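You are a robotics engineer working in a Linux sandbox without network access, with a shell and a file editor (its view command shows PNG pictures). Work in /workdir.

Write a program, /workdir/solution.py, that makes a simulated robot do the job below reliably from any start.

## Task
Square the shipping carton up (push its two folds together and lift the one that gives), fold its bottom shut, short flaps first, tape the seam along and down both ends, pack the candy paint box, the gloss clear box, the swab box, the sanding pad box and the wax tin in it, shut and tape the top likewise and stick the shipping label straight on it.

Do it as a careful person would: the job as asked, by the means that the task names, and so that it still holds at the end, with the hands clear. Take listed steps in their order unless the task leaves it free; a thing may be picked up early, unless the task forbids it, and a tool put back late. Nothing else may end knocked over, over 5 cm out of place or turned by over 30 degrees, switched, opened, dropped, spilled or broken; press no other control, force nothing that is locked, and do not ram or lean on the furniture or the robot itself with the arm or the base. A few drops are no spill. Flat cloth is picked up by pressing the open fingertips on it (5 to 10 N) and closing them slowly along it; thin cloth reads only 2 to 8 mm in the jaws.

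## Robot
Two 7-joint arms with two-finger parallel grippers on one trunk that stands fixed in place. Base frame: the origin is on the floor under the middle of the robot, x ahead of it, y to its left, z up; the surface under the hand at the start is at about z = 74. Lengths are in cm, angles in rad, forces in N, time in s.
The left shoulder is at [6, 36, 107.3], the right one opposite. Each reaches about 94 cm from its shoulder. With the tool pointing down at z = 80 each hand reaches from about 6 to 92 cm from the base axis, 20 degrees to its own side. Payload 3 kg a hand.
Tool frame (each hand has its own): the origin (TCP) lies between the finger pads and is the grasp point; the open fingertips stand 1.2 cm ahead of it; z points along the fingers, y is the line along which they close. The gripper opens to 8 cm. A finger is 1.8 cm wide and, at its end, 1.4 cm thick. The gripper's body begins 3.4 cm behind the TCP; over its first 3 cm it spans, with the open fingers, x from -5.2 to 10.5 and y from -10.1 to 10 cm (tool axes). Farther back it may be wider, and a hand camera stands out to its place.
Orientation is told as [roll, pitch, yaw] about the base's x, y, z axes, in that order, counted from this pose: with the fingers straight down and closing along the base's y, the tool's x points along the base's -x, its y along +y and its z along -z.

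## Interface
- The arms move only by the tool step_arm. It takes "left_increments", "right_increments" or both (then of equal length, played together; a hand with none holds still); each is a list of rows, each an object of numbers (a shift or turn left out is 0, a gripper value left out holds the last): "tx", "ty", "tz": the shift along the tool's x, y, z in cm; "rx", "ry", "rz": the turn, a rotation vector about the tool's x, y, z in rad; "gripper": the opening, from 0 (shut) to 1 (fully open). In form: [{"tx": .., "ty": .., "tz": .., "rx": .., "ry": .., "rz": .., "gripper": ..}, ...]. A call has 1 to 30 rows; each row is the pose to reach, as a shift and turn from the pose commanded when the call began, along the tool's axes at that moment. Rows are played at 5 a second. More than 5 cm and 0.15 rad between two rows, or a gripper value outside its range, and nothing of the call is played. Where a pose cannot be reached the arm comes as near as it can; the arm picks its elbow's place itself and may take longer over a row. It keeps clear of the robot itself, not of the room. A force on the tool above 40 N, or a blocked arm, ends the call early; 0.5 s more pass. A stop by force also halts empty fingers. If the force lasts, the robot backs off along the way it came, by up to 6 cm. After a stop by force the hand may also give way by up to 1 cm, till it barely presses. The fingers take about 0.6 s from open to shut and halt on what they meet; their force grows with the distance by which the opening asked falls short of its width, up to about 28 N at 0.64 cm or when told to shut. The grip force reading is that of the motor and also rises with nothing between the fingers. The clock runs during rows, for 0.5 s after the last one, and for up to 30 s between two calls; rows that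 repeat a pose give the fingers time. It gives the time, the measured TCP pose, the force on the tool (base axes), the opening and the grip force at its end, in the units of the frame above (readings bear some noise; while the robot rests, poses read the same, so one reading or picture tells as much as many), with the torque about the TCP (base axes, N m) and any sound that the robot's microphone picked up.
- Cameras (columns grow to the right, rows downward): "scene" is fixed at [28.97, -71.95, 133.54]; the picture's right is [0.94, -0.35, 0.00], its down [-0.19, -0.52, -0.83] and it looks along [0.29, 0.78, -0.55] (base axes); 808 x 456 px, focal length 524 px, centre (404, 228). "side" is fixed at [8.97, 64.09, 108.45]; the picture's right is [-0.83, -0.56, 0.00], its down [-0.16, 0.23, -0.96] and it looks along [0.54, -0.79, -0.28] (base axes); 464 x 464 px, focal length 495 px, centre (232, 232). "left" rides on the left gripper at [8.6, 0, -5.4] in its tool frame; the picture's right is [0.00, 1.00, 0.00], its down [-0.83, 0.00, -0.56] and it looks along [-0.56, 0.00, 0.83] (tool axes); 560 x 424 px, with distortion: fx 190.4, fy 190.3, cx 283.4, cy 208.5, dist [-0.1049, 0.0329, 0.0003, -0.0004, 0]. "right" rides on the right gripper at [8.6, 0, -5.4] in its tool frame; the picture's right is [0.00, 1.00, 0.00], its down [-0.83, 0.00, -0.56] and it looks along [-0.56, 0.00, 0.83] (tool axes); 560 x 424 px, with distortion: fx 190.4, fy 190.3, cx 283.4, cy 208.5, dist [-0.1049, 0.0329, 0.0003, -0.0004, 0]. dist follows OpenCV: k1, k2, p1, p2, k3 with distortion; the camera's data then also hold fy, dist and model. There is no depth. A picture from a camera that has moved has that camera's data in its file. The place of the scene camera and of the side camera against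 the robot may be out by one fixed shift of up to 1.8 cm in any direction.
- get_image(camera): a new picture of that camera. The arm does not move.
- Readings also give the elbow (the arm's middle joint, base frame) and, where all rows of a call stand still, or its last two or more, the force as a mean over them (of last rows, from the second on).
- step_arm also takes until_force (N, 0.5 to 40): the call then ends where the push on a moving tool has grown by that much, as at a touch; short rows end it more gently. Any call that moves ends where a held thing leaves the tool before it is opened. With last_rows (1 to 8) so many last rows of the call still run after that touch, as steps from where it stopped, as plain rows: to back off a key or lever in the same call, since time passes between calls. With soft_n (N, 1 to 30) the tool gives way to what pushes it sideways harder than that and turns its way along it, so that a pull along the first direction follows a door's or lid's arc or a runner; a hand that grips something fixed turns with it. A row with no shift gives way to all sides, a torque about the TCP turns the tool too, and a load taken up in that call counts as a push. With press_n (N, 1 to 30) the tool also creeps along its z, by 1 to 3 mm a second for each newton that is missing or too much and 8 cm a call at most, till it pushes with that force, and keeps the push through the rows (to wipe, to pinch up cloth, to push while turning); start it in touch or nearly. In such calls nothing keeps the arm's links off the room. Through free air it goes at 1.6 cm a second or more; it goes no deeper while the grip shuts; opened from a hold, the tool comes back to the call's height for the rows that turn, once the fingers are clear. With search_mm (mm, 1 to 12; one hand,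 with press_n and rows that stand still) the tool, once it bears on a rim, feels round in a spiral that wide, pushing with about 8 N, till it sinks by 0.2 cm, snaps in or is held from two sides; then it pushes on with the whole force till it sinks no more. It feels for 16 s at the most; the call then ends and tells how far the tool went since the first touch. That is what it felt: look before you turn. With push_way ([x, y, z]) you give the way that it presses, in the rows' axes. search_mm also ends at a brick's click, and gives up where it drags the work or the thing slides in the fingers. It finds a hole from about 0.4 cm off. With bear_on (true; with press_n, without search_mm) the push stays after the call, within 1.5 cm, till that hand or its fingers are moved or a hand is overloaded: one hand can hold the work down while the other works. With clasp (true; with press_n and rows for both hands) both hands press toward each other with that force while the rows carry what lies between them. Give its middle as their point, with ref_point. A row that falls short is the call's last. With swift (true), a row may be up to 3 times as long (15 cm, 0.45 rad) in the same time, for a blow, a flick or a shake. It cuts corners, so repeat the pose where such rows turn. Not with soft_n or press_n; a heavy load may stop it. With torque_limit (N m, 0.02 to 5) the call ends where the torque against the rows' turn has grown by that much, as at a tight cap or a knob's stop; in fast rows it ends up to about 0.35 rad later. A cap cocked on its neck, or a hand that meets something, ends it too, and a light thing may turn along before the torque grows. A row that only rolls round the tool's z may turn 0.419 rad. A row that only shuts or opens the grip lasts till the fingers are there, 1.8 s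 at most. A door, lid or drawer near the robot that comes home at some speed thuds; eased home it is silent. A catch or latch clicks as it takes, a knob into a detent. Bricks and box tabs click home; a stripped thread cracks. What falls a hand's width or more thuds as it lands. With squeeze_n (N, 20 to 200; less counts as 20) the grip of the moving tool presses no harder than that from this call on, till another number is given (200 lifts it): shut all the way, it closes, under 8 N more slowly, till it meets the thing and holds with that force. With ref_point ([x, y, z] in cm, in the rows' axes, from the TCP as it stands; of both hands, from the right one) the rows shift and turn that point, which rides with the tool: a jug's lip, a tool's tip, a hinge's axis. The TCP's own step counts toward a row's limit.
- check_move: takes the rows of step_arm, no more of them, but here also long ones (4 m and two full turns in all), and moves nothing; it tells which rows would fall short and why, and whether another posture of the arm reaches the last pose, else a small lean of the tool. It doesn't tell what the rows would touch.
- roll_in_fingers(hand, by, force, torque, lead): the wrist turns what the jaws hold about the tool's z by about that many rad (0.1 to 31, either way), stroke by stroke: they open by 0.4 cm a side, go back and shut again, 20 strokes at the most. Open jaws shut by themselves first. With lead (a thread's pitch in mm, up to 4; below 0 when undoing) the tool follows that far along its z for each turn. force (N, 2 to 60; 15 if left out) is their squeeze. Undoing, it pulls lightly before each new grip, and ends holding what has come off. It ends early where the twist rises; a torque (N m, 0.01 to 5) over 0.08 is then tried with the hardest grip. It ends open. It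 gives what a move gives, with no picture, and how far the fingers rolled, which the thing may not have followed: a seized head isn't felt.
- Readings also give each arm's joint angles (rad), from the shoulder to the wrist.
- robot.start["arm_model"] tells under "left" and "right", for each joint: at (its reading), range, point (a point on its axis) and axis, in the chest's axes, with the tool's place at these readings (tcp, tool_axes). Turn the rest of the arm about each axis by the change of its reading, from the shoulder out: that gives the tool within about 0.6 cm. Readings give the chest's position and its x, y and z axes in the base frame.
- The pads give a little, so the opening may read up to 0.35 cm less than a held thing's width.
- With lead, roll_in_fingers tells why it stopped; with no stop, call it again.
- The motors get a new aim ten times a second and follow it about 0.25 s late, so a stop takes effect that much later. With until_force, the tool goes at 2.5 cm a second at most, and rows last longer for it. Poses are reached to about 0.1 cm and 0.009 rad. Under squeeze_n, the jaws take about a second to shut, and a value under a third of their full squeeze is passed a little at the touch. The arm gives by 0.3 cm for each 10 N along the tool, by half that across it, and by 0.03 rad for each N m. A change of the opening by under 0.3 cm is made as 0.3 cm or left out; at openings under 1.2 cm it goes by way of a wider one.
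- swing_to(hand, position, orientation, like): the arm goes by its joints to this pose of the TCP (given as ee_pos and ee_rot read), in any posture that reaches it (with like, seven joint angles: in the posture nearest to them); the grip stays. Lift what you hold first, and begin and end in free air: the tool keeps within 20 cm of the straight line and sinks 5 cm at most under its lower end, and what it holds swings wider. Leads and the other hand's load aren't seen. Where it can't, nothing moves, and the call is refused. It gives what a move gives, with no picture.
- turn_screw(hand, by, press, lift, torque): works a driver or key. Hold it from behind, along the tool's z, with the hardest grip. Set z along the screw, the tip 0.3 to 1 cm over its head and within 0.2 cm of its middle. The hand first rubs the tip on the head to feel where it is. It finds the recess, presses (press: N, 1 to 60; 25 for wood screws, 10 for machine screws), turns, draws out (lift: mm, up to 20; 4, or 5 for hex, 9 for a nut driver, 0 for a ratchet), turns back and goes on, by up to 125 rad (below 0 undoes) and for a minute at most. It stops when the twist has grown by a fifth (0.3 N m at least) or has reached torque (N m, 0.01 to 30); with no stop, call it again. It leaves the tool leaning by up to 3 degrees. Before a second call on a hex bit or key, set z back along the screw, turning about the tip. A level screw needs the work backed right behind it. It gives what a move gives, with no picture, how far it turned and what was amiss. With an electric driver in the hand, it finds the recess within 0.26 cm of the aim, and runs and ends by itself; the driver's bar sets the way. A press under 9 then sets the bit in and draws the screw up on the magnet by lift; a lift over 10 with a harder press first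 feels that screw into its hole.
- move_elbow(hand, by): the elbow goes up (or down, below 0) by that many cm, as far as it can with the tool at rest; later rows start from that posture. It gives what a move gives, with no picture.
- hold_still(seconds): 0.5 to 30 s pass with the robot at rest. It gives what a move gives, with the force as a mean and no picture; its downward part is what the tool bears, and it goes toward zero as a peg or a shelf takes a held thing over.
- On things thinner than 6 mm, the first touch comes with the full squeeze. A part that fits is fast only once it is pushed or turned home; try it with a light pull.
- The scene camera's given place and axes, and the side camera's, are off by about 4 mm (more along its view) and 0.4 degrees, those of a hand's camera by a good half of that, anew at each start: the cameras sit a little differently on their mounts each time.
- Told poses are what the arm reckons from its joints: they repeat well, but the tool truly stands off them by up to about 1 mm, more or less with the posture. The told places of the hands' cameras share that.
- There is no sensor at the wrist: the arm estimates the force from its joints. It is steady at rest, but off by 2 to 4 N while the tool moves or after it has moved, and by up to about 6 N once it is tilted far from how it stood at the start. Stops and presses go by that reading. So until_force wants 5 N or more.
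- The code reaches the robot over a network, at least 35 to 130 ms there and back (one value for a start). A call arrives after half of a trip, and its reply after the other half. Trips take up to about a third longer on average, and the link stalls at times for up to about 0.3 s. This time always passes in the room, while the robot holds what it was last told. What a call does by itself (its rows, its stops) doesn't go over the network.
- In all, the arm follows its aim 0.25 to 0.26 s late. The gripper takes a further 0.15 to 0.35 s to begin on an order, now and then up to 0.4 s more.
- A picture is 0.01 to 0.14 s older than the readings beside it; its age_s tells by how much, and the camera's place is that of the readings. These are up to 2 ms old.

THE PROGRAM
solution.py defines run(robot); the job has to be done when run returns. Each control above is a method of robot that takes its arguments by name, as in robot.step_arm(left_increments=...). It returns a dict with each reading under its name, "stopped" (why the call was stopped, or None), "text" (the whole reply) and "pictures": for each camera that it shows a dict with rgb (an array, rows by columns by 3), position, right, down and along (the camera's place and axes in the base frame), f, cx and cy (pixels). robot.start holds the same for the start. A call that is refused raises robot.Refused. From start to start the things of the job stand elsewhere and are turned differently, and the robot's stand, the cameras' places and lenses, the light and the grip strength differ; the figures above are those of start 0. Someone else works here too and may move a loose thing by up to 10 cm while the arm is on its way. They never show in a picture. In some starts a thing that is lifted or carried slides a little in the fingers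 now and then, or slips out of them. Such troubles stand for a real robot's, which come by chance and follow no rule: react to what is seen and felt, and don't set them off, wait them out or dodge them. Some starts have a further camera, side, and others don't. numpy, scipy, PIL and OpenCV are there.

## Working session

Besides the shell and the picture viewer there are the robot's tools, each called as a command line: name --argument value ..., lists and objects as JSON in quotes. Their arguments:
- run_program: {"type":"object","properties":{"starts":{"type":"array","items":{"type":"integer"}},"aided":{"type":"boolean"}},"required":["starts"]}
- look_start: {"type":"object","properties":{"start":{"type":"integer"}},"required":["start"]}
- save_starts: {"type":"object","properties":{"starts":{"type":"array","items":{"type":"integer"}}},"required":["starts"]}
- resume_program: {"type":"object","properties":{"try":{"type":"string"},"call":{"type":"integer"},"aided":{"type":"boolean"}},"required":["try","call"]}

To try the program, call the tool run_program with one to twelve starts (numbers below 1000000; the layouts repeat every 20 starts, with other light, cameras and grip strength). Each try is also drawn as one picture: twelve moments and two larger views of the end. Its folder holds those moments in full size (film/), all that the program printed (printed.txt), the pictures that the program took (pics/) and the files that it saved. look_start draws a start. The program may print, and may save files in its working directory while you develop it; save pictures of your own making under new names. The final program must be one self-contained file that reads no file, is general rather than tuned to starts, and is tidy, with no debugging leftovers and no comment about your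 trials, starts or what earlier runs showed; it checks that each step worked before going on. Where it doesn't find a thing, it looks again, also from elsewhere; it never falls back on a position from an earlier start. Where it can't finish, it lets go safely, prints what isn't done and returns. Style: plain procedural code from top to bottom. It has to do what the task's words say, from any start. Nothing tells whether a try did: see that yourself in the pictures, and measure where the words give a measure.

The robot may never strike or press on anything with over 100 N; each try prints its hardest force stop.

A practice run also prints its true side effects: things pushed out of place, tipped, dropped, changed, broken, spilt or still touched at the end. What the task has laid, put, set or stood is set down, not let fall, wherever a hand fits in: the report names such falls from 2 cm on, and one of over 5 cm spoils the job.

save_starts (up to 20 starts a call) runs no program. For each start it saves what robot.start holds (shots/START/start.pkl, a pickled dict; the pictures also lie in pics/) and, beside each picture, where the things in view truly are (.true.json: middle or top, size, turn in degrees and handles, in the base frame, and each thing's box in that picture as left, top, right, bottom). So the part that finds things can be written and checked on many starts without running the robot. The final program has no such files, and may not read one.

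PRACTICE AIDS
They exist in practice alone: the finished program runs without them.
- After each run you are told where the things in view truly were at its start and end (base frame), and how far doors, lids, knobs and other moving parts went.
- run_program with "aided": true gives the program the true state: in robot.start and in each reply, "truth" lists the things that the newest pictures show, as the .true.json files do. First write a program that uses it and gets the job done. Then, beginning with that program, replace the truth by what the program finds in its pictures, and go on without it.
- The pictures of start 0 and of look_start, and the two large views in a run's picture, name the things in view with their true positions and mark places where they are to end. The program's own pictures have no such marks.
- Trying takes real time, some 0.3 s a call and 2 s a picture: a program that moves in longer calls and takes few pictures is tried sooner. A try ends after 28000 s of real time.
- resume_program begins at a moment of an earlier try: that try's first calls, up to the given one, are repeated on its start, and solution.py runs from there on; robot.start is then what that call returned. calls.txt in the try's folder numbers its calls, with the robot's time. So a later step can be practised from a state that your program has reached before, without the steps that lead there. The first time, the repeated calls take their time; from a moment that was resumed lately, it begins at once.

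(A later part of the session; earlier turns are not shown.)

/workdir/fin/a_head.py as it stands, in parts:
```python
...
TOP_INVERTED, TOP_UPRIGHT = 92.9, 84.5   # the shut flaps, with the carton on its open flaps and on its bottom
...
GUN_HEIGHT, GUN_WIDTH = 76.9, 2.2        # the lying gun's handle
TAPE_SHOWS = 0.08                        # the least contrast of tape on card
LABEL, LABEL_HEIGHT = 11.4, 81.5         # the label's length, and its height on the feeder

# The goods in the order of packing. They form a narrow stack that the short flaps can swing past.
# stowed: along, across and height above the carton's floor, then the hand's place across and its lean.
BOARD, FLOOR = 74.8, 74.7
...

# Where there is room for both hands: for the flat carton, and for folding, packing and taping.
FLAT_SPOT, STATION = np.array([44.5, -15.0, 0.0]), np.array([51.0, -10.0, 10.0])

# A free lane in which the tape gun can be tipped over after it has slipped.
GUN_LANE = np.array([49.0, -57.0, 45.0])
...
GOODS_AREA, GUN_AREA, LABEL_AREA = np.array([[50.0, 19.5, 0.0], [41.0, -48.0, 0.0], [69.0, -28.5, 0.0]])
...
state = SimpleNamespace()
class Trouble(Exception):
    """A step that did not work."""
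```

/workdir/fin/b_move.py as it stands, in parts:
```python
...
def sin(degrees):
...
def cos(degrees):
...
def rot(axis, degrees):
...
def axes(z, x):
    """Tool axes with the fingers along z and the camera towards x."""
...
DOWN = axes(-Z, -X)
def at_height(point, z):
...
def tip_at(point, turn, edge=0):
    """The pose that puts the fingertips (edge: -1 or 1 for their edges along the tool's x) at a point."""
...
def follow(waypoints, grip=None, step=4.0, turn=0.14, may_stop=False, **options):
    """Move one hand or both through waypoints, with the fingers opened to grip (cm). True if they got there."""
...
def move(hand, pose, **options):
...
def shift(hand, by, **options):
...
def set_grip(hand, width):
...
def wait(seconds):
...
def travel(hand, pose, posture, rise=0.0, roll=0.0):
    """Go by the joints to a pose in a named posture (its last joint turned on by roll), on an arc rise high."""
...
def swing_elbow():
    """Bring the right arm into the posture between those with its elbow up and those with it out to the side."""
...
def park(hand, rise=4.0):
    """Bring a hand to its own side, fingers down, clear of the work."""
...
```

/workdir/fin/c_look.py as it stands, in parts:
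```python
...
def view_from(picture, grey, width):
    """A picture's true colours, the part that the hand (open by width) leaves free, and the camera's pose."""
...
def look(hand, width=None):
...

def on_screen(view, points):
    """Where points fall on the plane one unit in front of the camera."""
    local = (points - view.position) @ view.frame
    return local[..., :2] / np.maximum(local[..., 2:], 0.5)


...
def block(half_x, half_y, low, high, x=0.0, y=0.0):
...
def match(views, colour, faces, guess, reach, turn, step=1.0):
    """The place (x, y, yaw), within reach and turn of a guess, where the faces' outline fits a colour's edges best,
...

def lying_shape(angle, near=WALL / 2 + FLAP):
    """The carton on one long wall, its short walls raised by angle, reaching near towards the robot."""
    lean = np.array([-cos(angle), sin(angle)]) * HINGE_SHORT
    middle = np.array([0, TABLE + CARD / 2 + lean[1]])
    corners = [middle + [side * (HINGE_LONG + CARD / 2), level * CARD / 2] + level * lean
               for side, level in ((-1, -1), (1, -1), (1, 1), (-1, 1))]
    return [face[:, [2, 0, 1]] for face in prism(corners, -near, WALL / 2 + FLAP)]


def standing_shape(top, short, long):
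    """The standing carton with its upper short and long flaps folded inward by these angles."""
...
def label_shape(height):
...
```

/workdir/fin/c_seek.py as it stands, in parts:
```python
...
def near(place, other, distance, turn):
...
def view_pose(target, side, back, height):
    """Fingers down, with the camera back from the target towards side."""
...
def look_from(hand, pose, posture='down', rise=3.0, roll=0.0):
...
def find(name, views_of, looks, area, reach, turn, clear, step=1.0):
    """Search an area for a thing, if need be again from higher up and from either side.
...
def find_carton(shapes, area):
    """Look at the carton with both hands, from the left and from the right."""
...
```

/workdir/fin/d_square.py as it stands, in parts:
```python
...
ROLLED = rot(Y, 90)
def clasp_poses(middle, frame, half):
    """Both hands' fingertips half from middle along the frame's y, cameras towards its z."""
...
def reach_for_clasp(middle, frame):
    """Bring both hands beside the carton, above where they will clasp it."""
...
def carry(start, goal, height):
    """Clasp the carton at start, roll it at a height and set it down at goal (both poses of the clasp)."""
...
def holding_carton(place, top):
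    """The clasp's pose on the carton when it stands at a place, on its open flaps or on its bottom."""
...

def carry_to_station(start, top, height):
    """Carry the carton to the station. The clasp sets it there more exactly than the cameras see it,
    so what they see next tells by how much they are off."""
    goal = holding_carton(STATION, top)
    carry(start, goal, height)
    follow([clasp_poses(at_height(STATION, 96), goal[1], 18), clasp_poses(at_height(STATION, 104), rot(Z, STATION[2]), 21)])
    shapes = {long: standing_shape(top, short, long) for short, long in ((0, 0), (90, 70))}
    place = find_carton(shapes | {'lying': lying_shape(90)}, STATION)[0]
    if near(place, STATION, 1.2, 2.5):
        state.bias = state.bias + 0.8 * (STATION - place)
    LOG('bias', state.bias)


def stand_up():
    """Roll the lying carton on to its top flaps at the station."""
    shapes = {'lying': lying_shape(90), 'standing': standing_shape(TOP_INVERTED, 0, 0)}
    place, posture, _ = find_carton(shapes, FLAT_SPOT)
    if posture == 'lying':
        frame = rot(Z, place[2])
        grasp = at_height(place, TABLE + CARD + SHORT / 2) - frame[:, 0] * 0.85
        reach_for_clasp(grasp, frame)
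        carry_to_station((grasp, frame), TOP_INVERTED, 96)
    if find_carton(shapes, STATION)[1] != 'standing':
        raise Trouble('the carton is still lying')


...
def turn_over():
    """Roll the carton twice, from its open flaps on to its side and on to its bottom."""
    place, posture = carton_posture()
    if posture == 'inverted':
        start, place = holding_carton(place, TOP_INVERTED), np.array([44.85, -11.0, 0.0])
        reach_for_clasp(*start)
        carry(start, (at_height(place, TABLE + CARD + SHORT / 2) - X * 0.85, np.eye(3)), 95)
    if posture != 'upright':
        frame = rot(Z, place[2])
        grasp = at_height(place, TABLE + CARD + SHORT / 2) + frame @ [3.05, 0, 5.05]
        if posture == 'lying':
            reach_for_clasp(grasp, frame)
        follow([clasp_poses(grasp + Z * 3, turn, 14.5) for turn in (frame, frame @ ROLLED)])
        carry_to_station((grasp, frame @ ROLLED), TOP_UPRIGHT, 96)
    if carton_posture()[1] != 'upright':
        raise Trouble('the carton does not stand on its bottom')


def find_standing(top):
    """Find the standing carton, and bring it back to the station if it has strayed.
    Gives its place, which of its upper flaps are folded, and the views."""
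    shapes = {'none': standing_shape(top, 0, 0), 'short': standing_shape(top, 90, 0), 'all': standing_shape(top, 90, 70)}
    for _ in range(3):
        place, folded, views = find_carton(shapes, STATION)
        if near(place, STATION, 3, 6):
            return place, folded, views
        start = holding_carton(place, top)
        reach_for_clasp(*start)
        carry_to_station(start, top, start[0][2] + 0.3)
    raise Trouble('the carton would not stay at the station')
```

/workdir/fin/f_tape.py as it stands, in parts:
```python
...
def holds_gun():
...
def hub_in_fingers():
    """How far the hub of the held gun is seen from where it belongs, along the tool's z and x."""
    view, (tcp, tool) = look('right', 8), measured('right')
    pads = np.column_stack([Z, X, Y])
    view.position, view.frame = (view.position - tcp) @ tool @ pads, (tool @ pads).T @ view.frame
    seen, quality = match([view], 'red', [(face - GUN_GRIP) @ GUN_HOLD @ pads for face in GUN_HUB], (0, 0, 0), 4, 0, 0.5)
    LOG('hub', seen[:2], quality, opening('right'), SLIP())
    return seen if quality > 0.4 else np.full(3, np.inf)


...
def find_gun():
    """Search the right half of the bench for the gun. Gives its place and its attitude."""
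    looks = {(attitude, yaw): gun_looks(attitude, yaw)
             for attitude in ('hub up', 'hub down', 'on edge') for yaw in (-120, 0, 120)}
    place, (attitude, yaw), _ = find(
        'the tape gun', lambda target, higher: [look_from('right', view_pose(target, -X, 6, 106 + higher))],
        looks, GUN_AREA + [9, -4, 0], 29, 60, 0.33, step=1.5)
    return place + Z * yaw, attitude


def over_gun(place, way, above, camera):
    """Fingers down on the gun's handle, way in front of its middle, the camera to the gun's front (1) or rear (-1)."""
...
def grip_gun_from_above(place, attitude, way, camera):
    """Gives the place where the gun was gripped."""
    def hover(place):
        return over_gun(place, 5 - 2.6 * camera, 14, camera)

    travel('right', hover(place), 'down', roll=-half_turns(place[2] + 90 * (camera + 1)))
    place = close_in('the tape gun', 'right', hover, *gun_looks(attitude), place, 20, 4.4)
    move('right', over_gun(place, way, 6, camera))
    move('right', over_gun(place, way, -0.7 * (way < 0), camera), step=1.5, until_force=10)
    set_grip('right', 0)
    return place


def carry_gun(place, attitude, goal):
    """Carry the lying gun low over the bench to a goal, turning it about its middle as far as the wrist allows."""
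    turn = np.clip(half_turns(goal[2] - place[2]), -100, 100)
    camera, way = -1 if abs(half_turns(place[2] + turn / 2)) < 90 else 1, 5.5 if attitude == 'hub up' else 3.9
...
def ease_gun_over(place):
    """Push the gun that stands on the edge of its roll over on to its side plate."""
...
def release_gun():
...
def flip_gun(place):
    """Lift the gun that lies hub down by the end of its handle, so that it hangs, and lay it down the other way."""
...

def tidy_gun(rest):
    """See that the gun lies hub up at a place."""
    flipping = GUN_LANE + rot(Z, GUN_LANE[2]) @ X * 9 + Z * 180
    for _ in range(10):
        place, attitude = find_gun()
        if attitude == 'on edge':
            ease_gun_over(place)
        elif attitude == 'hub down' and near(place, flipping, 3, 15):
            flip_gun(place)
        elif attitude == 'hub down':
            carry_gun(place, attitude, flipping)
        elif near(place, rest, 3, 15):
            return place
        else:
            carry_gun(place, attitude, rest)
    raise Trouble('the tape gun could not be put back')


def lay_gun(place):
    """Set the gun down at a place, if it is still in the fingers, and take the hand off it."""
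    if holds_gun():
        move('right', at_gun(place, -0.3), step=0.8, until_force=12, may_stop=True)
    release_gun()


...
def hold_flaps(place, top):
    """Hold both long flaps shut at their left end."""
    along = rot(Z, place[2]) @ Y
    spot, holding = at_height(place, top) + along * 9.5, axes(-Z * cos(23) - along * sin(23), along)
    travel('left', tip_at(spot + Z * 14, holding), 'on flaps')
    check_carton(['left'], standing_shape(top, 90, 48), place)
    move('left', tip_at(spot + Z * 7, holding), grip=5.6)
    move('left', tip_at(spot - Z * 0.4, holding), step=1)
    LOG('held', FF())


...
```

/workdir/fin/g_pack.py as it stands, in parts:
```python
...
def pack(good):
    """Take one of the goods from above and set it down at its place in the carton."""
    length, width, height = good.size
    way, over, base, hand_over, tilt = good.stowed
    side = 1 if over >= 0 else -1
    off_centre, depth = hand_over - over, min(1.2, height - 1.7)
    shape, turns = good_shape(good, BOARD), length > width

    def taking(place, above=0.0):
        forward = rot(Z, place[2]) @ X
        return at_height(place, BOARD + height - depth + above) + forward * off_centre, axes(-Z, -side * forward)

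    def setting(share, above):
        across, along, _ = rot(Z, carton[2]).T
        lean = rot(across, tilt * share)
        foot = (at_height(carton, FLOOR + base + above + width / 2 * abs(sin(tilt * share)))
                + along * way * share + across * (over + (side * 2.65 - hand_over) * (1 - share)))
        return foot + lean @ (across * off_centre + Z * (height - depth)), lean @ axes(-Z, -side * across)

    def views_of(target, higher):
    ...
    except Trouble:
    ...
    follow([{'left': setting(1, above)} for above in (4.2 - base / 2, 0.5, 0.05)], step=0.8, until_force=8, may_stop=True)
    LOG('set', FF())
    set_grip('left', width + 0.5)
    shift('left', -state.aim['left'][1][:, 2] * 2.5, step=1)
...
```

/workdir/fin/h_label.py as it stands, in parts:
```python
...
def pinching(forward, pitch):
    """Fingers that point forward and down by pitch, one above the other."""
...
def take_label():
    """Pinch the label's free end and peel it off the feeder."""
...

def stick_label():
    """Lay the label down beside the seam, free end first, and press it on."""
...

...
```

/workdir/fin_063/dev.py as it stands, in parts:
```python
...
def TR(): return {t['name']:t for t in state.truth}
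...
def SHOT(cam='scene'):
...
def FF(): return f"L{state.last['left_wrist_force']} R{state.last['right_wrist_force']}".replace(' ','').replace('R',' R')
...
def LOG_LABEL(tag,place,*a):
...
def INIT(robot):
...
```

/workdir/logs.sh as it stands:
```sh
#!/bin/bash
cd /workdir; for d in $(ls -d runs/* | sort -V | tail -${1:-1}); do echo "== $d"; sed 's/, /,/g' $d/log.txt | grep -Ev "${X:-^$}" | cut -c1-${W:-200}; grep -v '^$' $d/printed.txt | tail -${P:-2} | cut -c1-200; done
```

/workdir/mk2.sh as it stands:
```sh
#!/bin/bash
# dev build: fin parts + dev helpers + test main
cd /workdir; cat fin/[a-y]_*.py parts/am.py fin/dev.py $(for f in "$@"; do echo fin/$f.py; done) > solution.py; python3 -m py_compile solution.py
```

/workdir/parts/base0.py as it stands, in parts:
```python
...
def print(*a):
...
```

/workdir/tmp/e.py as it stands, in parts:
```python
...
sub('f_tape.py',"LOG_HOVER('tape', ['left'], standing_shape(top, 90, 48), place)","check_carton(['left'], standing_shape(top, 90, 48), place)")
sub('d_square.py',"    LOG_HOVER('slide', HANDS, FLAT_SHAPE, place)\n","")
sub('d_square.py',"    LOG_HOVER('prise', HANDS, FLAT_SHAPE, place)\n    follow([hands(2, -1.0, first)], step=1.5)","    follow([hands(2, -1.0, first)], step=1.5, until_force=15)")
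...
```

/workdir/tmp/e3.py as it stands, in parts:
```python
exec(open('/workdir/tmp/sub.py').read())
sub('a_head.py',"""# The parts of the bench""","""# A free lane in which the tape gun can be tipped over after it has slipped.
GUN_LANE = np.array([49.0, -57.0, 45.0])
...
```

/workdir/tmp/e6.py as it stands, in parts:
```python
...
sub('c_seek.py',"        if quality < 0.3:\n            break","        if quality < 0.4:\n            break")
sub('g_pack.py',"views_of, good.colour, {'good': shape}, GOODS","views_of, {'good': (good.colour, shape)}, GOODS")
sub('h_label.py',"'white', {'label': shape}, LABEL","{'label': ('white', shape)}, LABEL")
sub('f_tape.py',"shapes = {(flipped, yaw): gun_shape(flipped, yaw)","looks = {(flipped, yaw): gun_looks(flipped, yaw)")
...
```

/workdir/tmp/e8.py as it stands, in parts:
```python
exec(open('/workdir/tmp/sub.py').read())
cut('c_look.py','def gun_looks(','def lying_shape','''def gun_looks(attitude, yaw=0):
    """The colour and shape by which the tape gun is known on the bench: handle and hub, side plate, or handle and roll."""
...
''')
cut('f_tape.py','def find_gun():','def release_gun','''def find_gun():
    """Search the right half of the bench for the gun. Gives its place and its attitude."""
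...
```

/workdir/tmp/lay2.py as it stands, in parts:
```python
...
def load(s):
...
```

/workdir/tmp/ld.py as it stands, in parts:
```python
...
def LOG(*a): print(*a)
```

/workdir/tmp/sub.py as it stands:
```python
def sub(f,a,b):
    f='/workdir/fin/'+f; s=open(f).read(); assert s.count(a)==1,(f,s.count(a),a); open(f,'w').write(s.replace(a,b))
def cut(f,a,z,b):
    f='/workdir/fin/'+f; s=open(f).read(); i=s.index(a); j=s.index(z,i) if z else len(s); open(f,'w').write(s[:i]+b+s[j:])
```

View /workdir/tmp/o.png

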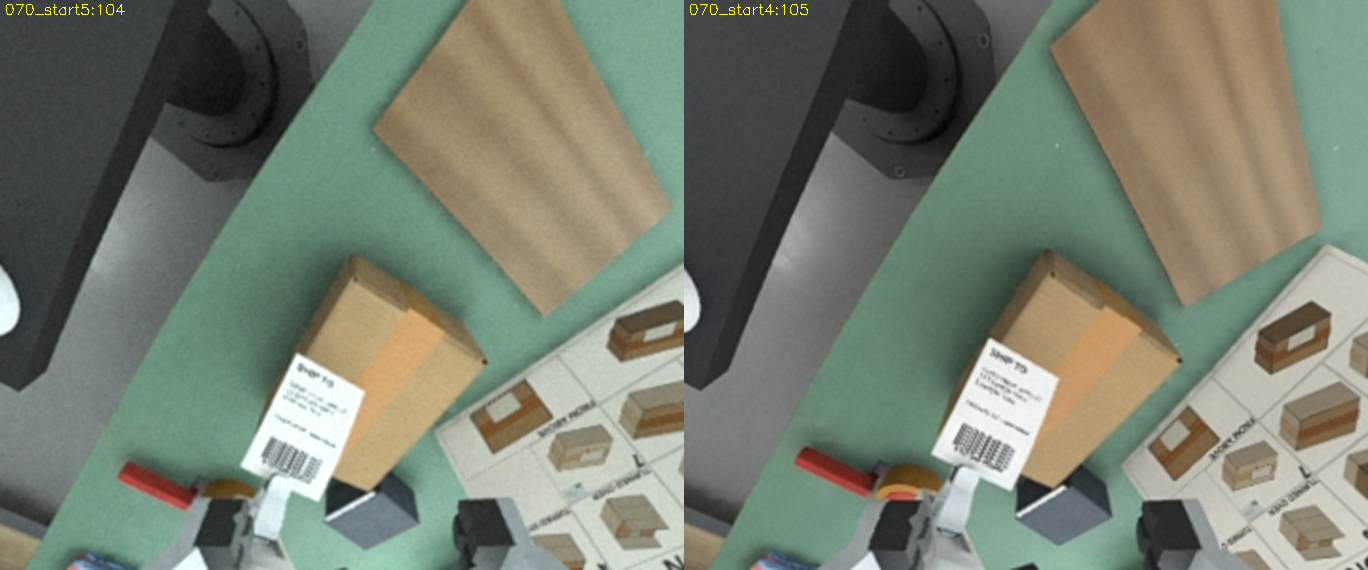

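```bash
cd /workdir; cp -r fin fin_070; cat > tmp/e1.py <<'E'
exec(open('/workdir/tmp/sub.py').read())
sub('a_head.py','''# Where there is room for both hands: for the flat carton, and for folding, packing and taping.
FLAT_SPOT, STATION = np.array([44.5, -15.0, 0.0]), np.array([51.0, -10.0, 10.0])
''','''# Where there is room for both hands: for the flat carton, for folding, packing and taping, and for labelling.
FLAT_SPOT, STATION, LABEL_SPOT = np.array([[44.5, -15.0, 0.0], [51.0, -10.0, 10.0], [50.0, -5.5, 0.0]])
''')
cut('a_head.py','# stowed: along','# Where there','''# stowed: along, across and height above the carton's floor, the hand's place across, its lean along and its pitch across.
BOARD, FLOOR = 74.8, 74.7
GOODS = [SimpleNamespace(name=name, colour=colour, size=size, stowed=stowed) for name, colour, size, stowed in (
    ('candy paint box', 'red', (10.4, 4.0, 3.8), (2.7, 2.9, -0.25, 2.9, 7, 0)),
    ('gloss clear box', 'blue', (10.4, 4.0, 3.8), (-2.2, -2.4, -0.25, -3.9, -2, 8)),
    ('swab box', 'green', (8.0, 4.5, 2.2), (0.4, 4.0, 3.7, 3.0, 0, 0)),
    ('sanding pad box', 'yellow', (7.4, 5.2, 3.0), (-0.2, -4.1, 3.7, -3.0, 0, 0)),
    ('wax tin', 'grey', (5.2, 5.2, 2.6), (0.4, 3.0, 5.95, 3.0, 0, 0)))]

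''')
sub('g_pack.py','way, over, base, hand_over, tilt = good.stowed','way, over, base, hand_over, tilt, pitch = good.stowed')
sub('g_pack.py','min(1.2, height - 1.7)','min(0.9, height - 1.7)')
sub('g_pack.py','''        return at_height(place, BOARD + height - depth + above) + forward * off_centre, axes(-Z, -side * forward)
''','''        return (at_height(place, BOARD + height - depth + above) + forward * off_centre,
                axes(-Z, -side * forward) @ rot(Y, -pitch))
''')
sub('g_pack.py','''        return foot + lean @ (across * off_centre + Z * (height - depth)), lean @ axes(-Z, -side * across)
''','''        return (foot + lean @ (across * off_centre + Z * (height - depth)),
                lean @ axes(-Z, -side * across) @ rot(Y, -pitch * share))
''')
sub('g_pack.py',"    LOG('set', FF())\n","    LOG('set', measured('left')[0] - setting(1, 0)[0], FF())\n")

sub('f_tape.py','''    move('left', tip_at(spot - Z * 0.4, holding), step=1)
''','''    move('left', tip_at(spot + Z * 0.8, holding), step=1)
    move('left', tip_at(spot - Z * 0.4, holding), step=0.2)
''')

sub('d_square.py','''def carry_to_station(start, top, height):
    """Carry the carton to the station. The clasp sets it there more exactly than the cameras see it,
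    so what they see next tells by how much they are off."""
    goal = holding_carton(STATION, top)
    carry(start, goal, height)
    follow([clasp_poses(at_height(STATION, 96), goal[1], 18), clasp_poses(at_height(STATION, 104), rot(Z, STATION[2]), 21)])
    shapes = {long: standing_shape(top, short, long) for short, long in ((0, 0), (90, 70))}
    place = find_carton(shapes | {'lying': lying_shape(90)}, STATION)[0]
    if near(place, STATION, 1.2, 2.5):
        state.bias = state.bias + 0.8 * (STATION - place)
''','''def carry_to(spot, start, top, height):
    """Carry the carton to a spot. The clasp sets it there more exactly than the cameras see it,
    so what they see next tells by how much they are off."""
    goal = holding_carton(spot, top)
    carry(start, goal, height)
    follow([clasp_poses(at_height(spot, 96), goal[1], 18), clasp_poses(at_height(spot, 104), rot(Z, spot[2]), 21)])
    shapes = {long: standing_shape(top, short, long) for short, long in ((0, 0), (90, 70))}
    place = find_carton(shapes | {'lying': lying_shape(90)}, spot)[0]
    if near(place, spot, 1.2, 2.5):
        state.bias = state.bias + 0.8 * (spot - place)
''')
sub('d_square.py','carry_to_station((grasp, frame), TOP_INVERTED, 96)','carry_to(STATION, (grasp, frame), TOP_INVERTED, 96)')
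sub('d_square.py','carry_to_station((grasp, frame @ ROLLED), TOP_UPRIGHT, 96)','carry_to(STATION, (grasp, frame @ ROLLED), TOP_UPRIGHT, 96)')
cut('d_square.py','def find_standing',None,'''def find_standing(top, spot=STATION, slack=3.0):
    """Find the standing carton, and bring it to a spot if it is off by more than slack.
    Gives its place, which of its upper flaps are folded, and the views."""
    shapes = {'none': standing_shape(top, 0, 0), 'short': standing_shape(top, 90, 0), 'all': standing_shape(top, 90, 70)}
    for _ in range(3):
        place, folded, views = find_carton(shapes, spot)
        if near(place, spot, slack, 2 * slack):
            return place, folded, views
        start = holding_carton(place, top)
        reach_for_clasp(*start)
        carry_to(spot, start, top, start[0][2] + 0.3)
    raise Trouble('the carton would not stay at its place')


''')

sub('c_look.py','''def on_screen(view, points):''','''def seen_from(view, origin, frame):
    """The same view, with its camera's pose told in another frame."""
    return SimpleNamespace(**vars(view) | {'position': (view.position - origin) @ frame, 'frame': frame.T @ view.frame})


def on_screen(view, points):''')
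cut('f_tape.py',"    view, (tcp, tool) = look('right', 8)","    seen, quality = match([view], 'red'",'''    (tcp, tool), pads = measured('right'), np.column_stack([Z, X, Y])
    view = seen_from(look('right', 8), tcp, tool @ pads)
''')

cut('h_label.py','def stick_label',None,'''def label_in_fingers(view):
    """The place of the held label in its own plane, seen from the TCP, and that plane's axes."""
    tcp, tool = measured('right')
    sheet = np.column_stack([tool[:, 2], -tool[:, 0], -tool[:, 1]]) @ rot(Y, 8)    # the label droops
    seen, quality = match([seen_from(view, tcp, sheet)], 'white', label_shape(0), (5, 0, 0), 3, 30, 0.5)
    LOG('in fingers', seen, quality)
    if quality < 0.35:
        raise Trouble('the label is not in the fingers')
    return seen


def lay_label(place):
    """Lay the held label down beside the seam, free end first. Gives where that end lies and the seam's direction."""
    def laying(slope, above=0.0):
        across, along, _ = rot(Z, place[2]).T
        centre = rot(Z, -held[2]) @ at_height(held, 0)
        end = at_height(place, TOP_UPRIGHT) + along * LABEL_END[0] + across * (LABEL_END[1] + centre[1])
        return (end + (centre[0] + LABEL / 2 - 0.4) * (Z * sin(slope) - along * cos(slope)) + Z * above,
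                pinching(along, 40) @ rot(Y, held[2]))

    held = np.array([5.1, 0, 0])
    travel('right', laying(50, 5), 'labelling')
    LOG_LABEL('over', place)
    view = look('left')
    held = label_in_fingers(view)
    seen, quality = match([view], 'card', standing_shape(TOP_UPRIGHT, 90, 90), place, 12, 20)
    LOG(' hover', seen - place, quality)
    if quality > 0.25 and not near(seen, place, 1, 3):
        place = seen
    move('right', laying(50, 5))
    follow([{'right': laying(50, 0.8)}] + [{'right': laying(slope)} for slope in np.linspace(46, 12.5, 8)], step=0.5)
    LOG_LABEL('laid', place)
    return place


def press_label(place):
    """Hold the laid label down, let go of it, and press it on along its length."""
    across, along, _ = rot(Z, place[2]).T
    end = at_height(place, TOP_UPRIGHT) + along * LABEL_END[0] + across * LABEL_END[1]
    pressing = axes(-Z * cos(23) - along * sin(23), along)
    travel('left', tip_at(end + along * 2 + Z * 10, pressing), 'on flaps')
    move('left', tip_at(end - along * 2 + Z * 1.5, pressing), grip=2.8)
    move('left', tip_at(end - along * 2 + Z * 0.1, pressing), step=0.4)
    set_grip('right', 0.8)
    shift('right', -along * 3 + Z * 0.6, step=0.3)
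    shift('right', -along * 12 + Z * 10)
    LOG_LABEL('free', place)
    for way in 1.2, 4.2, 7.2, 10.2:
        shift('left', Z * 1.5)
        move('left', tip_at(end - along * way + Z * 1.2, pressing))
        move('left', tip_at(end - along * way + Z * 0.05, pressing), step=0.4)
        LOG('dab', FF())
    shift('left', Z * 3)
    shift('left', Z * 12 + along * 20)


def stick_label():
    place = find_standing(TOP_UPRIGHT, LABEL_SPOT, 1.3)[0]
    take_label()
    press_label(lay_label(place))
    place, _, views = find_standing(TOP_UPRIGHT, LABEL_SPOT, 12)
    label, quality = match(views, 'white', label_shape(TOP_UPRIGHT), place + Z * 90, 10, 30)
    LOG('label', label - place, quality)
    LOG_LABEL('end', place)
    across, along, _ = at_height(label - place, 0) @ rot(Z, place[2])
    if quality < 0.3 or abs(label[2] - place[2] - 90) > 8 or abs(across) > 5.5 or abs(along) > 6.5:
        raise Trouble('the label is not straight on the carton')


''')
sub('h_label.py','''    """Lay the held label down beside the seam, free end first. Gives where that end lies and the seam's direction."""''','''    """Lay the held label down beside the seam, free end first. Gives the carton's place."""''')
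sub('h_label.py','''    """The place of the held label in its own plane, seen from the TCP, and that plane's axes."""''','''    """The place of the held label in its own plane, from the TCP."""''')
sub('a_head.py',"LABEL, LABEL_HEIGHT = 11.4, 81.5         # the label's length, and its height on the feeder\n","LABEL, LABEL_HEIGHT = 11.4, 81.5         # the label's length, and its height on the feeder\nLABEL_END = 3.3, -4.1                    # where its free end goes, along and across the carton\n")
E
python3 tmp/e1.py; cat > tmp/k30.py <<'E'
exec(open('/workdir/tmp/ld.py').read())
def LOG_MATCH(*a): pass
for r in '070_start0','070_start2','070_start4','070_start5':
    fs=sorted(glob.glob(f'/workdir/runs/{r}/v*sticklabe_left.pkl')); d=pickle.load(open(fs[-2],'rb'))
    T={t['name']:t for t in d['truth']}; lab=T['shipping label']
    log=open(f'/workdir/runs/{r}/log.txt').read().split('## stick')[-1].split('\n')[1]
    place=np.array(eval(log.split('all ')[1].split(' q')[0])); across,along,_=rot(Z,place[2]).T
    end=at_height(place,TOP_UPRIGHT)+along*3.3-across*4.3; tcp=end+(LABEL-1)*(Z*sin(50)-along*cos(50))+Z*5
    measured=lambda h:(tcp,pinching(along,40))
    v=view_from(d['pic'],d['grey'],6); held=label_in_fingers(v)
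    s,q=match([v],'card',standing_shape(TOP_UPRIGHT,90,90),place,12,20); print(s-place,q)
    # check the sense of the correction
    R=pinching(along,40); sheet=np.column_stack([R[:,2],-R[:,0],-R[:,1]]); print(np.linalg.det(sheet),(sheet@rot(Y,8))[:,0],(sheet@rot(Y,8))[:,2])
    ax=R.T@sheet@rot(Z,held[2])@X; print((R@rot(Y,held[2])@ax)@across, sheet[:,1]@across)
E
python3 tmp/k30.py
```

```text
in fingers [ 5.19 -0.25 -0.52] 0.64303964
[ 0.19 -0.06  0.12] 0.50992525
1.0000000000000002 [-0.13  0.66 -0.74] [-0.14  0.73  0.67]
-1.9331844928400468e-17 -1.0
in fingers [4.91 0.31 0.26] 0.6395052
[-0.22 -0.09  0.47] 0.4797873
1.0000000000000004 [-0.09  0.66 -0.74] [-0.1   0.74  0.67]
2.7008722665870432e-18 -1.0
in fingers [ 6.59 -0.88 -2.61] 0.6161094
[ 3.22  0.25 -2.72] 0.44224313
1.0 [-0.12  0.66 -0.74] [-0.13  0.73  0.67]
-3.051301392317808e-17 -1.0000000000000002
in fingers [ 6.03 -0.53 -2.35] 0.64483976
[ 2.69  0.31 -0.47] 0.3977587
1.0000000000000002 [-0.11  0.66 -0.74] [-0.13  0.73  0.67]
-1.6374655577232557e-18 -1.0
```

```bash
cd /workdir; cat > tmp/e2.py <<'E'
exec(open('/workdir/tmp/sub.py').read())
sub('c_look.py','''def lying_shape(angle''','''def handle_shape(height, pitch):
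    return [face @ rot(Y, pitch).T + Z * height for face in block(6.5, GUN_WIDTH / 2, -1.5, 1.5)]


def lying_shape(angle''')
sub('f_tape.py','''    set_grip('right', 0)
    return place


def carry_gun''','''    set_grip('right', 0)
    if not holds_gun():
        raise Trouble('the tape gun is not in the fingers')
    return place


def carry_gun''')
cut('f_tape.py','def tidy_gun','def lay_gun','''def fit_handle(views, place, height, pitch, scales):
    """Narrow down the place, height and pitch of the gun's handle, by ever smaller steps."""
    for scale in scales:
        slants = [(height + 4.5 * scale * up, pitch + 30 * scale * tip) for up in (-1, 0, 1) for tip in (-1, 0, 1)]
        fits = {slant: match(views, 'red', handle_shape(*slant), place, 26 * scale ** 2, 90 * scale ** 2) for slant in slants}
        (height, pitch), (place, quality) = max(fits.items(), key=lambda fit: fit[1][1])
    LOG('handle', place, height, pitch, quality, TR().get('red tape gun'))
    if quality < 0.3:
        raise Trouble('the tape gun was not found')
    return place, height, pitch


def free_gun():
    """Take the gun by the middle of its handle off whatever it leans on, and lay it on the bench."""
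    def on_handle(place, height, pitch, above=0.0):
        frame = rot(Z, place[2]) @ rot(Y, pitch)
        return at_height(place, height) + frame @ Z * above, frame @ DOWN

    area, free = GUN_AREA + [17, 4, 0], GUN_AREA + [9, -2, 0]
    views = [look_from('right', view_pose(area + Y * aside, -X, 6, 112)) for aside in (-10, 10)]
    handle = fit_handle(views, area, 82.5, 0, (1, 0.5, 0.25))
    travel('right', on_handle(*handle, 14), 'down', roll=-handle[0][2])
    handle = fit_handle(views + [look('right')], *handle, (0.35, 0.2))
    move('right', on_handle(*handle, 5), grip=5.6)
    move('right', on_handle(*handle), step=1, until_force=10, may_stop=True)
    set_grip('right', 0)
    stops = [handle[0], at_height(free, handle[0][2]), free]
    if follow([{'right': on_handle(stop, 97, 0)} for stop in stops], step=1.5, turn=0.08, may_stop=True):
        move('right', on_handle(free, GUN_HEIGHT + 0.3, 0), step=0.8, until_force=12, may_stop=True)
    release_gun()


def tidy_gun(rest, distance, turn):
    """See that the gun lies hub up near a place. Gives its place."""
    flipping = GUN_LANE + rot(Z, GUN_LANE[2]) @ X * 9 + Z * 180
    for _ in range(10):
        try:
            place, attitude = find_gun()
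            if attitude == 'on edge':
                ease_gun_over(place)
            elif attitude == 'hub down' and near(place, flipping, 3, 15):
                flip_gun(place)
            elif attitude == 'hub down':
                carry_gun(place, attitude, flipping)
            elif near(place, rest, distance, turn):
                return place
            else:
                carry_gun(place, attitude, rest)
        except Trouble as trouble:
            print(f'The tape gun does not lie flat: {trouble}')
            release_gun()
            free_gun()
    raise Trouble('the tape gun could not be put back')


''')
sub('f_tape.py','''    place, attitude = find_gun()
    if attitude != 'hub up' or not near(place, GUN_AREA, 15, 35):
        place = tidy_gun(GUN_AREA)
    swing_elbow()''','''    place = tidy_gun(GUN_AREA, 15, 35)
    swing_elbow()''')
sub('f_tape.py','    tidy_gun(rest)\n','    tidy_gun(rest, 3, 15)\n')
E
python3 tmp/e2.py; cat > fin/t2.py <<'E'
def GUN(tag):
    SHOT(); g=TR().get('red tape gun'); f=TR().get('label feeder'); LOG('gun',tag,state.last['time_s'],g and (g['centre'],g['yaw'],g['tilt'],g['handles']),f and f['centre'],state.heard); state.heard=''
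def main(robot):
    INIT(robot); park('left'); park('right')
    rest=find_gun()[0]; SHOT(); F=np.array(TR()['label feeder']['centre']); F[2]=0
    for goal in (F+[0,-3,-90],F+[-12,-12,45]):
        place=grip_gun_from_above(find_gun()[0],'hub up',5.5,-1)
        follow([{'right':over_gun(p,5.5,16,-1)} for p in (place,goal)],step=2,turn=.1)
        move('right',over_gun(goal,5.5,7,-1),step=.8,until_force=6,may_stop=True); release_gun(); wait(2); GUN('leant')
        tidy_gun(rest,3,15); GUN('back')
E
./mk2.sh t2
```

```text
(no output)
```

run_program --starts '[7]' --aided true

```text
start 7: the program ran to its end; ended at 500 s after 156 calls; force stops 0; side effects: none; picture: runs/072_start7/film.png
truly, at the start (base frame, cm): shipping carton middle [47.8, -11.1, 74.2], turned -78.0 degrees; candy paint box middle [38.3, 24.1, 76.7], turned 3.0 degrees; shipping carton inside top [43.4, -12.0, 82.8], turned -78.0 degrees; gloss clear box middle [54.3, 25.0, 76.7], turned 3.0 degrees; swab box middle [37.4, 14.1, 75.9], turned 3.0 degrees; sanding pad box middle [48.7, 14.7, 76.3], turned 3.0 degrees; wax tin middle [59.0, 15.3, 76.1], turned -87.0 degrees; shipping label middle [68.6, -29.7, 81.5], turned -75.0 degrees; label feeder middle [71.1, -29.0, 77.7], turned -75.0 degrees; shipping carton back top flap middle [60.5, -25.7, 75.2], turned to 0.0 degrees (shut 90.0, open 0.0); shipping carton back wall middle [51.3, -27.7, 75.2], turned to 178.0 degrees (shut 90.0, open 0.0); shipping carton right wall middle [52.1, -31.1, 74.5], turned to 2.0 degrees (shut 90.0, open 0.0); red tape gun middle [50.7, -47.5, 76.9], turned -2.0 degrees; shipping carton back bottom flap middle [42.1, -29.6, 75.2], turned to 0.0 degrees (shut 90.0,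 open 0.0); shipping carton right bottom flap middle [43.3, -33.0, 74.5], turned to -0.0 degrees (shut 90.0, open 0.0); goods board middle [47.6, 19.1, 74.4], turned -87.0 degrees
truly, at the end (base frame, cm): shipping carton middle [47.8, -11.1, 74.2], turned -78.0 degrees; candy paint box middle [38.3, 24.1, 76.7], turned 3.0 degrees; shipping carton inside top [43.4, -12.0, 82.8], turned -78.0 degrees; gloss clear box middle [54.3, 25.0, 76.7], turned 3.0 degrees; swab box middle [37.4, 14.1, 75.9], turned 3.0 degrees; sanding pad box middle [48.7, 14.7, 76.3], turned 3.0 degrees; wax tin middle [59.0, 15.3, 76.1], turned -87.0 degrees; shipping label middle [68.6, -29.7, 81.5], turned -75.0 degrees; red tape gun middle [50.8, -47.9, 76.9], turned -1.0 degrees; goods board middle [47.6, 19.1, 74.4], turned -87.0 degrees; polishing cloth middle [68.8, -67.4, 75.7], its own corners [[69.7, -68.2, 74.1], [74.2, -58.8, 74.1], [71.4, -60.2, 77.4], [61.4, -80.5, 74.1]], 26% lying open; shipping carton right wall middle [52.1, -31.1, 74.5], turned to 2.0 degrees (shut 90.0, open 0.0); shipping carton right bottom flap middle [43.3, -33.0, 74.5], turned to -0.0 degrees (shut 90.0, open 0.0); shipping carton back wall middle [51.3, -27.7, 75.2], turned to 178.0 degrees (shut 90.0, open 0.0); shipping carton back bottom flap middle [42.1, -29.6, 75.2], turned to 0.0 degrees (shut 90.0, open 0.0); label feeder middle [71.1, -29.0, 77.7], turned -75.0 degrees
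truly, parts that move: shipping carton back top flap turns from 90 (shut) to 0 (open) degrees: 0 at the start, 0 to 0 on the way, 0 at the end; shipping carton back wall turns from 90 (shut) to 0 (open) degrees: 178 at the start, 178 to 178 on the way, 178 at the end; shipping carton right wall turns from 90 (shut) to 0 (open) degrees: 2 at the start, 2 to 2 on the way, 2 at the end; shipping carton back bottom flap turns from 90 (shut) to 0 (open) degrees: 0 at the start, 0 to 0 on the way, 0 at the end; shipping carton right bottom flap turns from 90 (shut) to 0 (open) degrees: -0 at the start, -0 to -0 on the way, -0 at the end; shipping carton front top flap turns from 90 (shut) to 0 (open) degrees: 0 at the start, 0 to 0 on the way, 0 at the end; shipping carton right top flap turns from 90 (shut) to 0 (open) degrees: -0 at the start, -0 to -0 on the way, -0 at the end; shipping carton left top flap turns from 90 (shut) to 0 (open) degrees: 0 at the start, 0 to 0 on the way, 0 at the end
The tape gun does not lie flat: the tape gun was not found
The tape gun does not lie flat: the tape gun was not found
The tape gun does not lie flat: the tape gun was lost from sight
```

```bash
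cd /workdir; W=250 ./logs.sh 1
```

```text
== runs/072_start7
 v1 the tape gun ('hub up',0) [42.1,-49.3,-1.5] q .40 .72 .40 .10 .14 .20 .23 .26 .18 err [0.8,-0.4,0.5]
 v2 the tape gun ('hub up',0) [42.1,-49.3,-1.5] q .40 .72 .40 .10 .14 .20 .23 .26 .18 err [0.8,-0.4,0.5]
 v3 the tape gun near [42.2,-49.2,-1.1] q .83 err [0.9,-0.3,0.9]
gun leant 46.0 ([72.8,-40.9,80.5],-81.0,32,[[70.0,-32.8,84.7]]) [71.1,-29.0,77.7] 
 v4 the tape gun ('on edge',0) [46.2,-39.5,14.5] q .21 .21 .21 .13 .19 .21 .20 .23 .20 err [-23.8,-6.7,-84.5]
 v5 the tape gun ('on edge',0) [46.5,-39.5,14.5] q .20 .20 .20 .10 .15 .22 .23 .24 .20 err [-23.5,-6.7,-84.5]
 v6 the tape gun ('on edge',0) [46.7,-39.4,14.7] q .20 .20 .20 .12 .12 .27 .24 .28 .14 err [-23.3,-6.6,-84.3]
 v7 the tape gun ('on edge',-120) [39.2,-25.9,45.9] q .17 .18 .18 .22 .18 .22 .33 .21 .20 err [-30.8,6.9,-53.1]
handle [68.16,-32.78,62.34] 89.25 37.5 0.49 {'name': 'red tape gun','centre': [72.8,-40.9,80.5],'size': [30.7,12.5,5.8],'yaw': -81.0,'tilt': 32,'foot_top_z': [69.9,91.1],'handles': [[70.0,-32.8,84.7]]}
handle [69.41,-32.81,72.35] 86.78 21.0 0.36 {'name': 'red tape gun','centre': [72.8,-40.9,80.5],'size': [30.7,12.5,5.8],'yaw': -81.0,'tilt': 32,'foot_top_z': [69.9,91.1],'handles': [[70.0,-32.8,84.7]]}
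 v11 the tape gun ('on edge',-120) [74.0,-34.6,0.6] q .21 .14 .19 .18 .23 .14 .26 .19 .18 err [4.1,-1.2,-67.4]
 v12 the tape gun ('on edge',-120) [74.2,-33.1,-4.4] q .22 .17 .18 .14 .21 .15 .24 .17 .18 err [4.3,0.3,-72.4]
 v13 the tape gun ('hub down',-120) [78.8,-20.7,-13.2] q .22 .17 .16 .30 .21 .27 .29 .20 .15 err [8.9,12.7,-81.2]
 v14 the tape gun ('on edge',120) [72.2,-57.8,-7.6] q .22 .17 .18 .17 .22 .14 .24 .21 .24 err [2.3,-24.4,-75.6]
handle [70.53,-34.16,71.64] 83.62 -30.0 0.52 {'name': 'red tape gun','centre': [68.2,-41.8,80.4],'size': [30.7,12.5,5.8],'yaw': -112.0,'tilt': 31,'foot_top_z': [70.0,90.9],'handles': [[69.9,-33.4,84.6]]}
handle [70.16,-34.22,67.01] 84.52 -24.0 0.54 {'name': 'red tape gun','centre': [68.2,-41.8,80.4],'size': [30.7,12.5,5.8],'yaw': -112.0,'tilt': 31,'foot_top_z': [70.0,90.9],'handles': [[69.9,-33.4,84.6]]}
 v18 the tape gun ('hub up',-120) [50.7,-49.8,-58.1] q .73 .63 .73 .10 .14 .20 .25 .23 .18 err [0.4,-0.4,-59.1]
 v19 the tape gun near [50.5,-49.7,-178.3] q .85 err [0.2,-0.3,0.7]
 v20 the tape gun ('hub up',-120) [49.9,-41.6,42.1] q .67 .40 .40 .10 .14 .20 .22 .22 .23 err [0.6,-0.7,-59.9]
 v21 the tape gun near [49.4,-41.7,-77.4] q .84 err [0.1,-0.8,0.6]
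 v22 the tape gun ('hub up',0) [42.1,-49.7,-0.3] q .40 .72 .40 .13 .14 .20 .22 .25 .18 err [0.8,-0.4,0.7]
gun back 326.0 ([50.7,-47.8,76.9],-1.0,0,[[41.3,-49.3,76.9]]) [71.1,-29.0,77.7] 
 v23 the tape gun ('hub up',0) [42.1,-49.7,-0.5] q .40 .72 .40 .14 .14 .20 .22 .25 .18 err [0.8,-0.4,0.5]
 v24 the tape gun near [42.1,-49.6,-0.3] q .86 err [0.8,-0.3,0.7]
!! stopped in row 12 (right hand): the force on the tool changed by as much as was asked; the commanded pose now lies on the row's line,as far along as the tool got []
gun leant 364.1 ([63.9,-33.7,84.4],45.0,1,[[58.5,-41.6,84.2]]) [71.1,-29.0,77.7] 
 v25 the tape gun ('hub down',0) [60.0,-43.1,28.3] q .21 .30 .26 .06 .30 .29 .21 .26 .19 err [1.5,-1.5,-16.7]
 v26 the tape gun ('hub up',0) [64.0,-37.9,47.3] q .21 .32 .26 .10 .28 .26 .21 .22 .19 err [5.5,3.7,2.3]
 v27 the tape gun ('hub up',0) [64.2,-39.4,46.7] q .13 .34 .13 .12 .14 .30 .19 .27 .20 err [5.7,2.2,1.7]
 v28 the tape gun near [61.2,-36.8,57.5] q .25 err [2.7,4.8,12.5]
handle [59.59,-41.44,46.04] 83.62 -7.5 0.57 {'name': 'red tape gun','centre': [63.9,-33.7,84.4],'size': [30.7,12.5,5.8],'yaw': 45.0,'tilt': 1,'foot_top_z': [81.1,87.7],'handles': [[58.5,-41.6,84.2]]}
handle [59.59,-41.16,45.51] 84.52 3.0 0.57 {'name': 'red tape gun','centre': [63.9,-33.7,84.4],'size': [30.7,12.5,5.8],'yaw': 45.0,'tilt': 1,'foot_top_z': [81.1,87.7],'handles': [[58.5,-41.6,84.2]]}
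 v32 the tape gun ('hub up',0) [49.9,-50.6,1.5] q .35 .65 .35 .14 .14 .20 .25 .34 .24 err [0.8,-0.4,0.5]
 v33 the tape gun near [49.9,-50.5,1.5] q .86 err [0.8,-0.3,0.5]
 v34 the tape gun ('hub up',0) [42.3,-49.8,-1.0] q .40 .72 .40 .14 .14 .20 .21 .27 .18 err [0.9,-0.4,0.0]
gun back 492.0 ([50.8,-47.9,76.9],-1.0,0,[[41.4,-49.4,76.9]]) [71.1,-29.0,77.7] 
## end 492.0
The tape gun does not lie flat: the tape gun was not found
The tape gun does not lie flat: the tape gun was lost from sight
```

```bash
cd /workdir; cat > tmp/k31.py <<'E'
exec(open('/workdir/tmp/ld.py').read())
import time
def LOG_MATCH(*a): pass
def TR(): return {}
def V(r,n):
    d=pickle.load(open(glob.glob(f'/workdir/runs/{r}/v{n:03d}_*')[0],'rb')); g=[t for t in d['truth'] if 'gun' in t['name']]
    if g: V.t=(g[0]['handles'],g[0]['yaw'],g[0]['tilt'])
    return view_from(d['pic'],d['grey'],d['width'])
area=GUN_AREA+[17,4,0]
for r,ns in ('072_start7',(8,9)),('072_start7',(15,16)),('072_start7',(29,30)),('070_start6',(28,29)):
    vs=[V(r,n) for n in ns]; print('--',V.t); t=time.time()
    p=fit_handle(vs,area,82.5,0,(1,))[0]
    fit_handle(vs,p,82.5,0,(1,.5,.25)); print(time.time()-t)
E
python3 tmp/k31.py; ./pk.py 0 0 560 424 .8 072_start7:8 072_start7:9 072_start7:10; grep -h "tape gun ('hub up'" runs/0[67]*/log.txt | sed 's/.* q //; s/err.*//' | awk '{m=0; for(i=1;i<=3;i++) if($i>m) m=$i; print m}' | sort -n | uniq -c | tr '\n' ' '
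```

```text
-- ([[70.0, -32.8, 84.7]], -81.0, 32)
handle [ 69.28 -32.91  66.11] 87.0 30 0.47280163 None
handle [ 68.16 -32.78  62.34] 89.25 37.5 0.49029005 None
69.0283613204956
-- ([[69.9, -33.4, 84.6]], -112.0, 31)
handle [ 71.31 -33.66  72.74] 82.5 -30 0.43159783 None
handle [ 70.53 -34.16  71.64] 83.625 -30.0 0.52057356 None
49.91332745552063
-- ([[58.5, -41.6, 84.2]], 45.0, 1)
handle [ 59.72 -41.    42.6 ] 82.5 -30 0.43263495 None
handle [ 59.59 -41.44  46.04] 83.625 -7.5 0.5748296 None
61.46140813827515
-- ([[69.4, -29.5, 86.2]], -95.0, 143)
handle [ 69.88 -28.81  82.84] 87.0 0 0.46485928 None
handle [ 69.84 -29.03  82.84] 87.0 7.5 0.48326445 None
48.79650926589966
      4 .22       2 .24       1 .32       1 .34       2 .59       1 .64       1 .65       3 .67       2 .68       3 .69       1 .70       8 .71      20 .72       3 .73 
```

View /workdir/tmp/o.png

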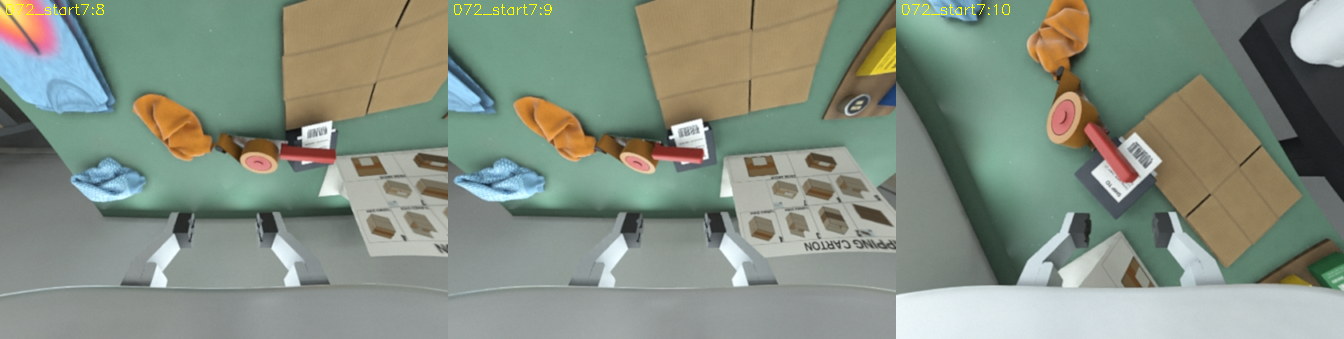

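```bash
cd /workdir; cat > tmp/e3.py <<'E'
exec(open('/workdir/tmp/sub.py').read())
sub('f_tape.py',"views = [look_from('right', view_pose(area + Y * aside, -X, 6, 112)) for aside in (-10, 10)]",
 "views = [look_from('right', view_pose(area + Y * aside, -X, back, 112)) for aside, back in ((-10, 12), (10, 12), (0, -8))]")
sub('f_tape.py',"""        fits = {slant: match(views, 'red', handle_shape(*slant), place, 26 * scale ** 2, 90 * scale ** 2) for slant in slants}
""","""        fits = {slant: match(views, 'red', handle_shape(*slant), place, 26 * scale ** 2, 90 * scale, 1.6 * scale)
                for slant in slants}
""")
sub('f_tape.py',"(1, 0.5, 0.25))","(1, 0.6, 0.3))")
sub('f_tape.py',"(0.35, 0.2))","(0.4, 0.2))")
sub('f_tape.py',"""    place, (attitude, yaw), _ = find(""","""    place, (attitude, yaw), views = find(""")
sub('f_tape.py',"""    return place + Z * yaw, attitude
""","""    if attitude == 'hub up' and match(views, *looks[attitude, yaw], place, 0, 0)[1] < 0.45:
        raise Trouble('the tape gun was not seen clearly')
    return place + Z * yaw, attitude
""")
E
python3 tmp/e3.py; cat > fin/t2.py <<'E'
def GUN(tag):
    SHOT(); g=TR().get('red tape gun'); f=TR().get('label feeder'); LOG('gun',tag,state.last['time_s'],g and (g['centre'],g['yaw'],g['tilt'],g['handles']),f and f['centre'],state.heard); state.heard=''
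def main(robot):
    INIT(robot); park('left'); park('right')
    rest=find_gun()[0]; SHOT(); F=np.array(TR()['label feeder']['centre']); F[2]=0
    for goal in (F+[0,-3,-90],F+[-17,-16,45]):
        place=grip_gun_from_above(find_gun()[0],'hub up',5.5,-1)
        follow([{'right':over_gun(p,5.5,16,-1)} for p in (place,goal)],step=2,turn=.1)
        move('right',over_gun(goal,5.5,7,-1),step=.8,until_force=6,may_stop=True); release_gun(); wait(2); GUN('leant')
        tidy_gun(rest,3,15); GUN('back')
E
./mk2.sh t2; sed -i "s/TR().get('red tape gun'))/[TR().get('red tape gun', {}).get(k) for k in ('handles', 'yaw', 'tilt')])/" fin/f_tape.py; ./mk2.sh t2; grep -n "## pack the candy\|## fold the top\|## stick" runs/070_start[15]/log.txt
```

```text
runs/070_start1/log.txt:57:## pack the candy paint box 563.5 call  
runs/070_start1/log.txt:108:## fold the top shut 784.5 call  
runs/070_start1/log.txt:143:## stick the label on 1061.1 call  
runs/070_start1/log.txt:149:## stick the label on 1093.3 call  
runs/070_start1/log.txt:155:## stick the label on 1126.6 call  
runs/070_start1/log.txt:161:## stick the label on 1159.9 call  
runs/070_start1/log.txt:167:## stick the label on 1190.6 call  
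runs/070_start1/log.txt:173:## stick the label on 1220.9 call  
runs/070_start5/log.txt:65:## pack the candy paint box 627.7 call  
runs/070_start5/log.txt:116:## fold the top shut 847.0 call  
runs/070_start5/log.txt:144:## stick the label on 1097.7 call  
```

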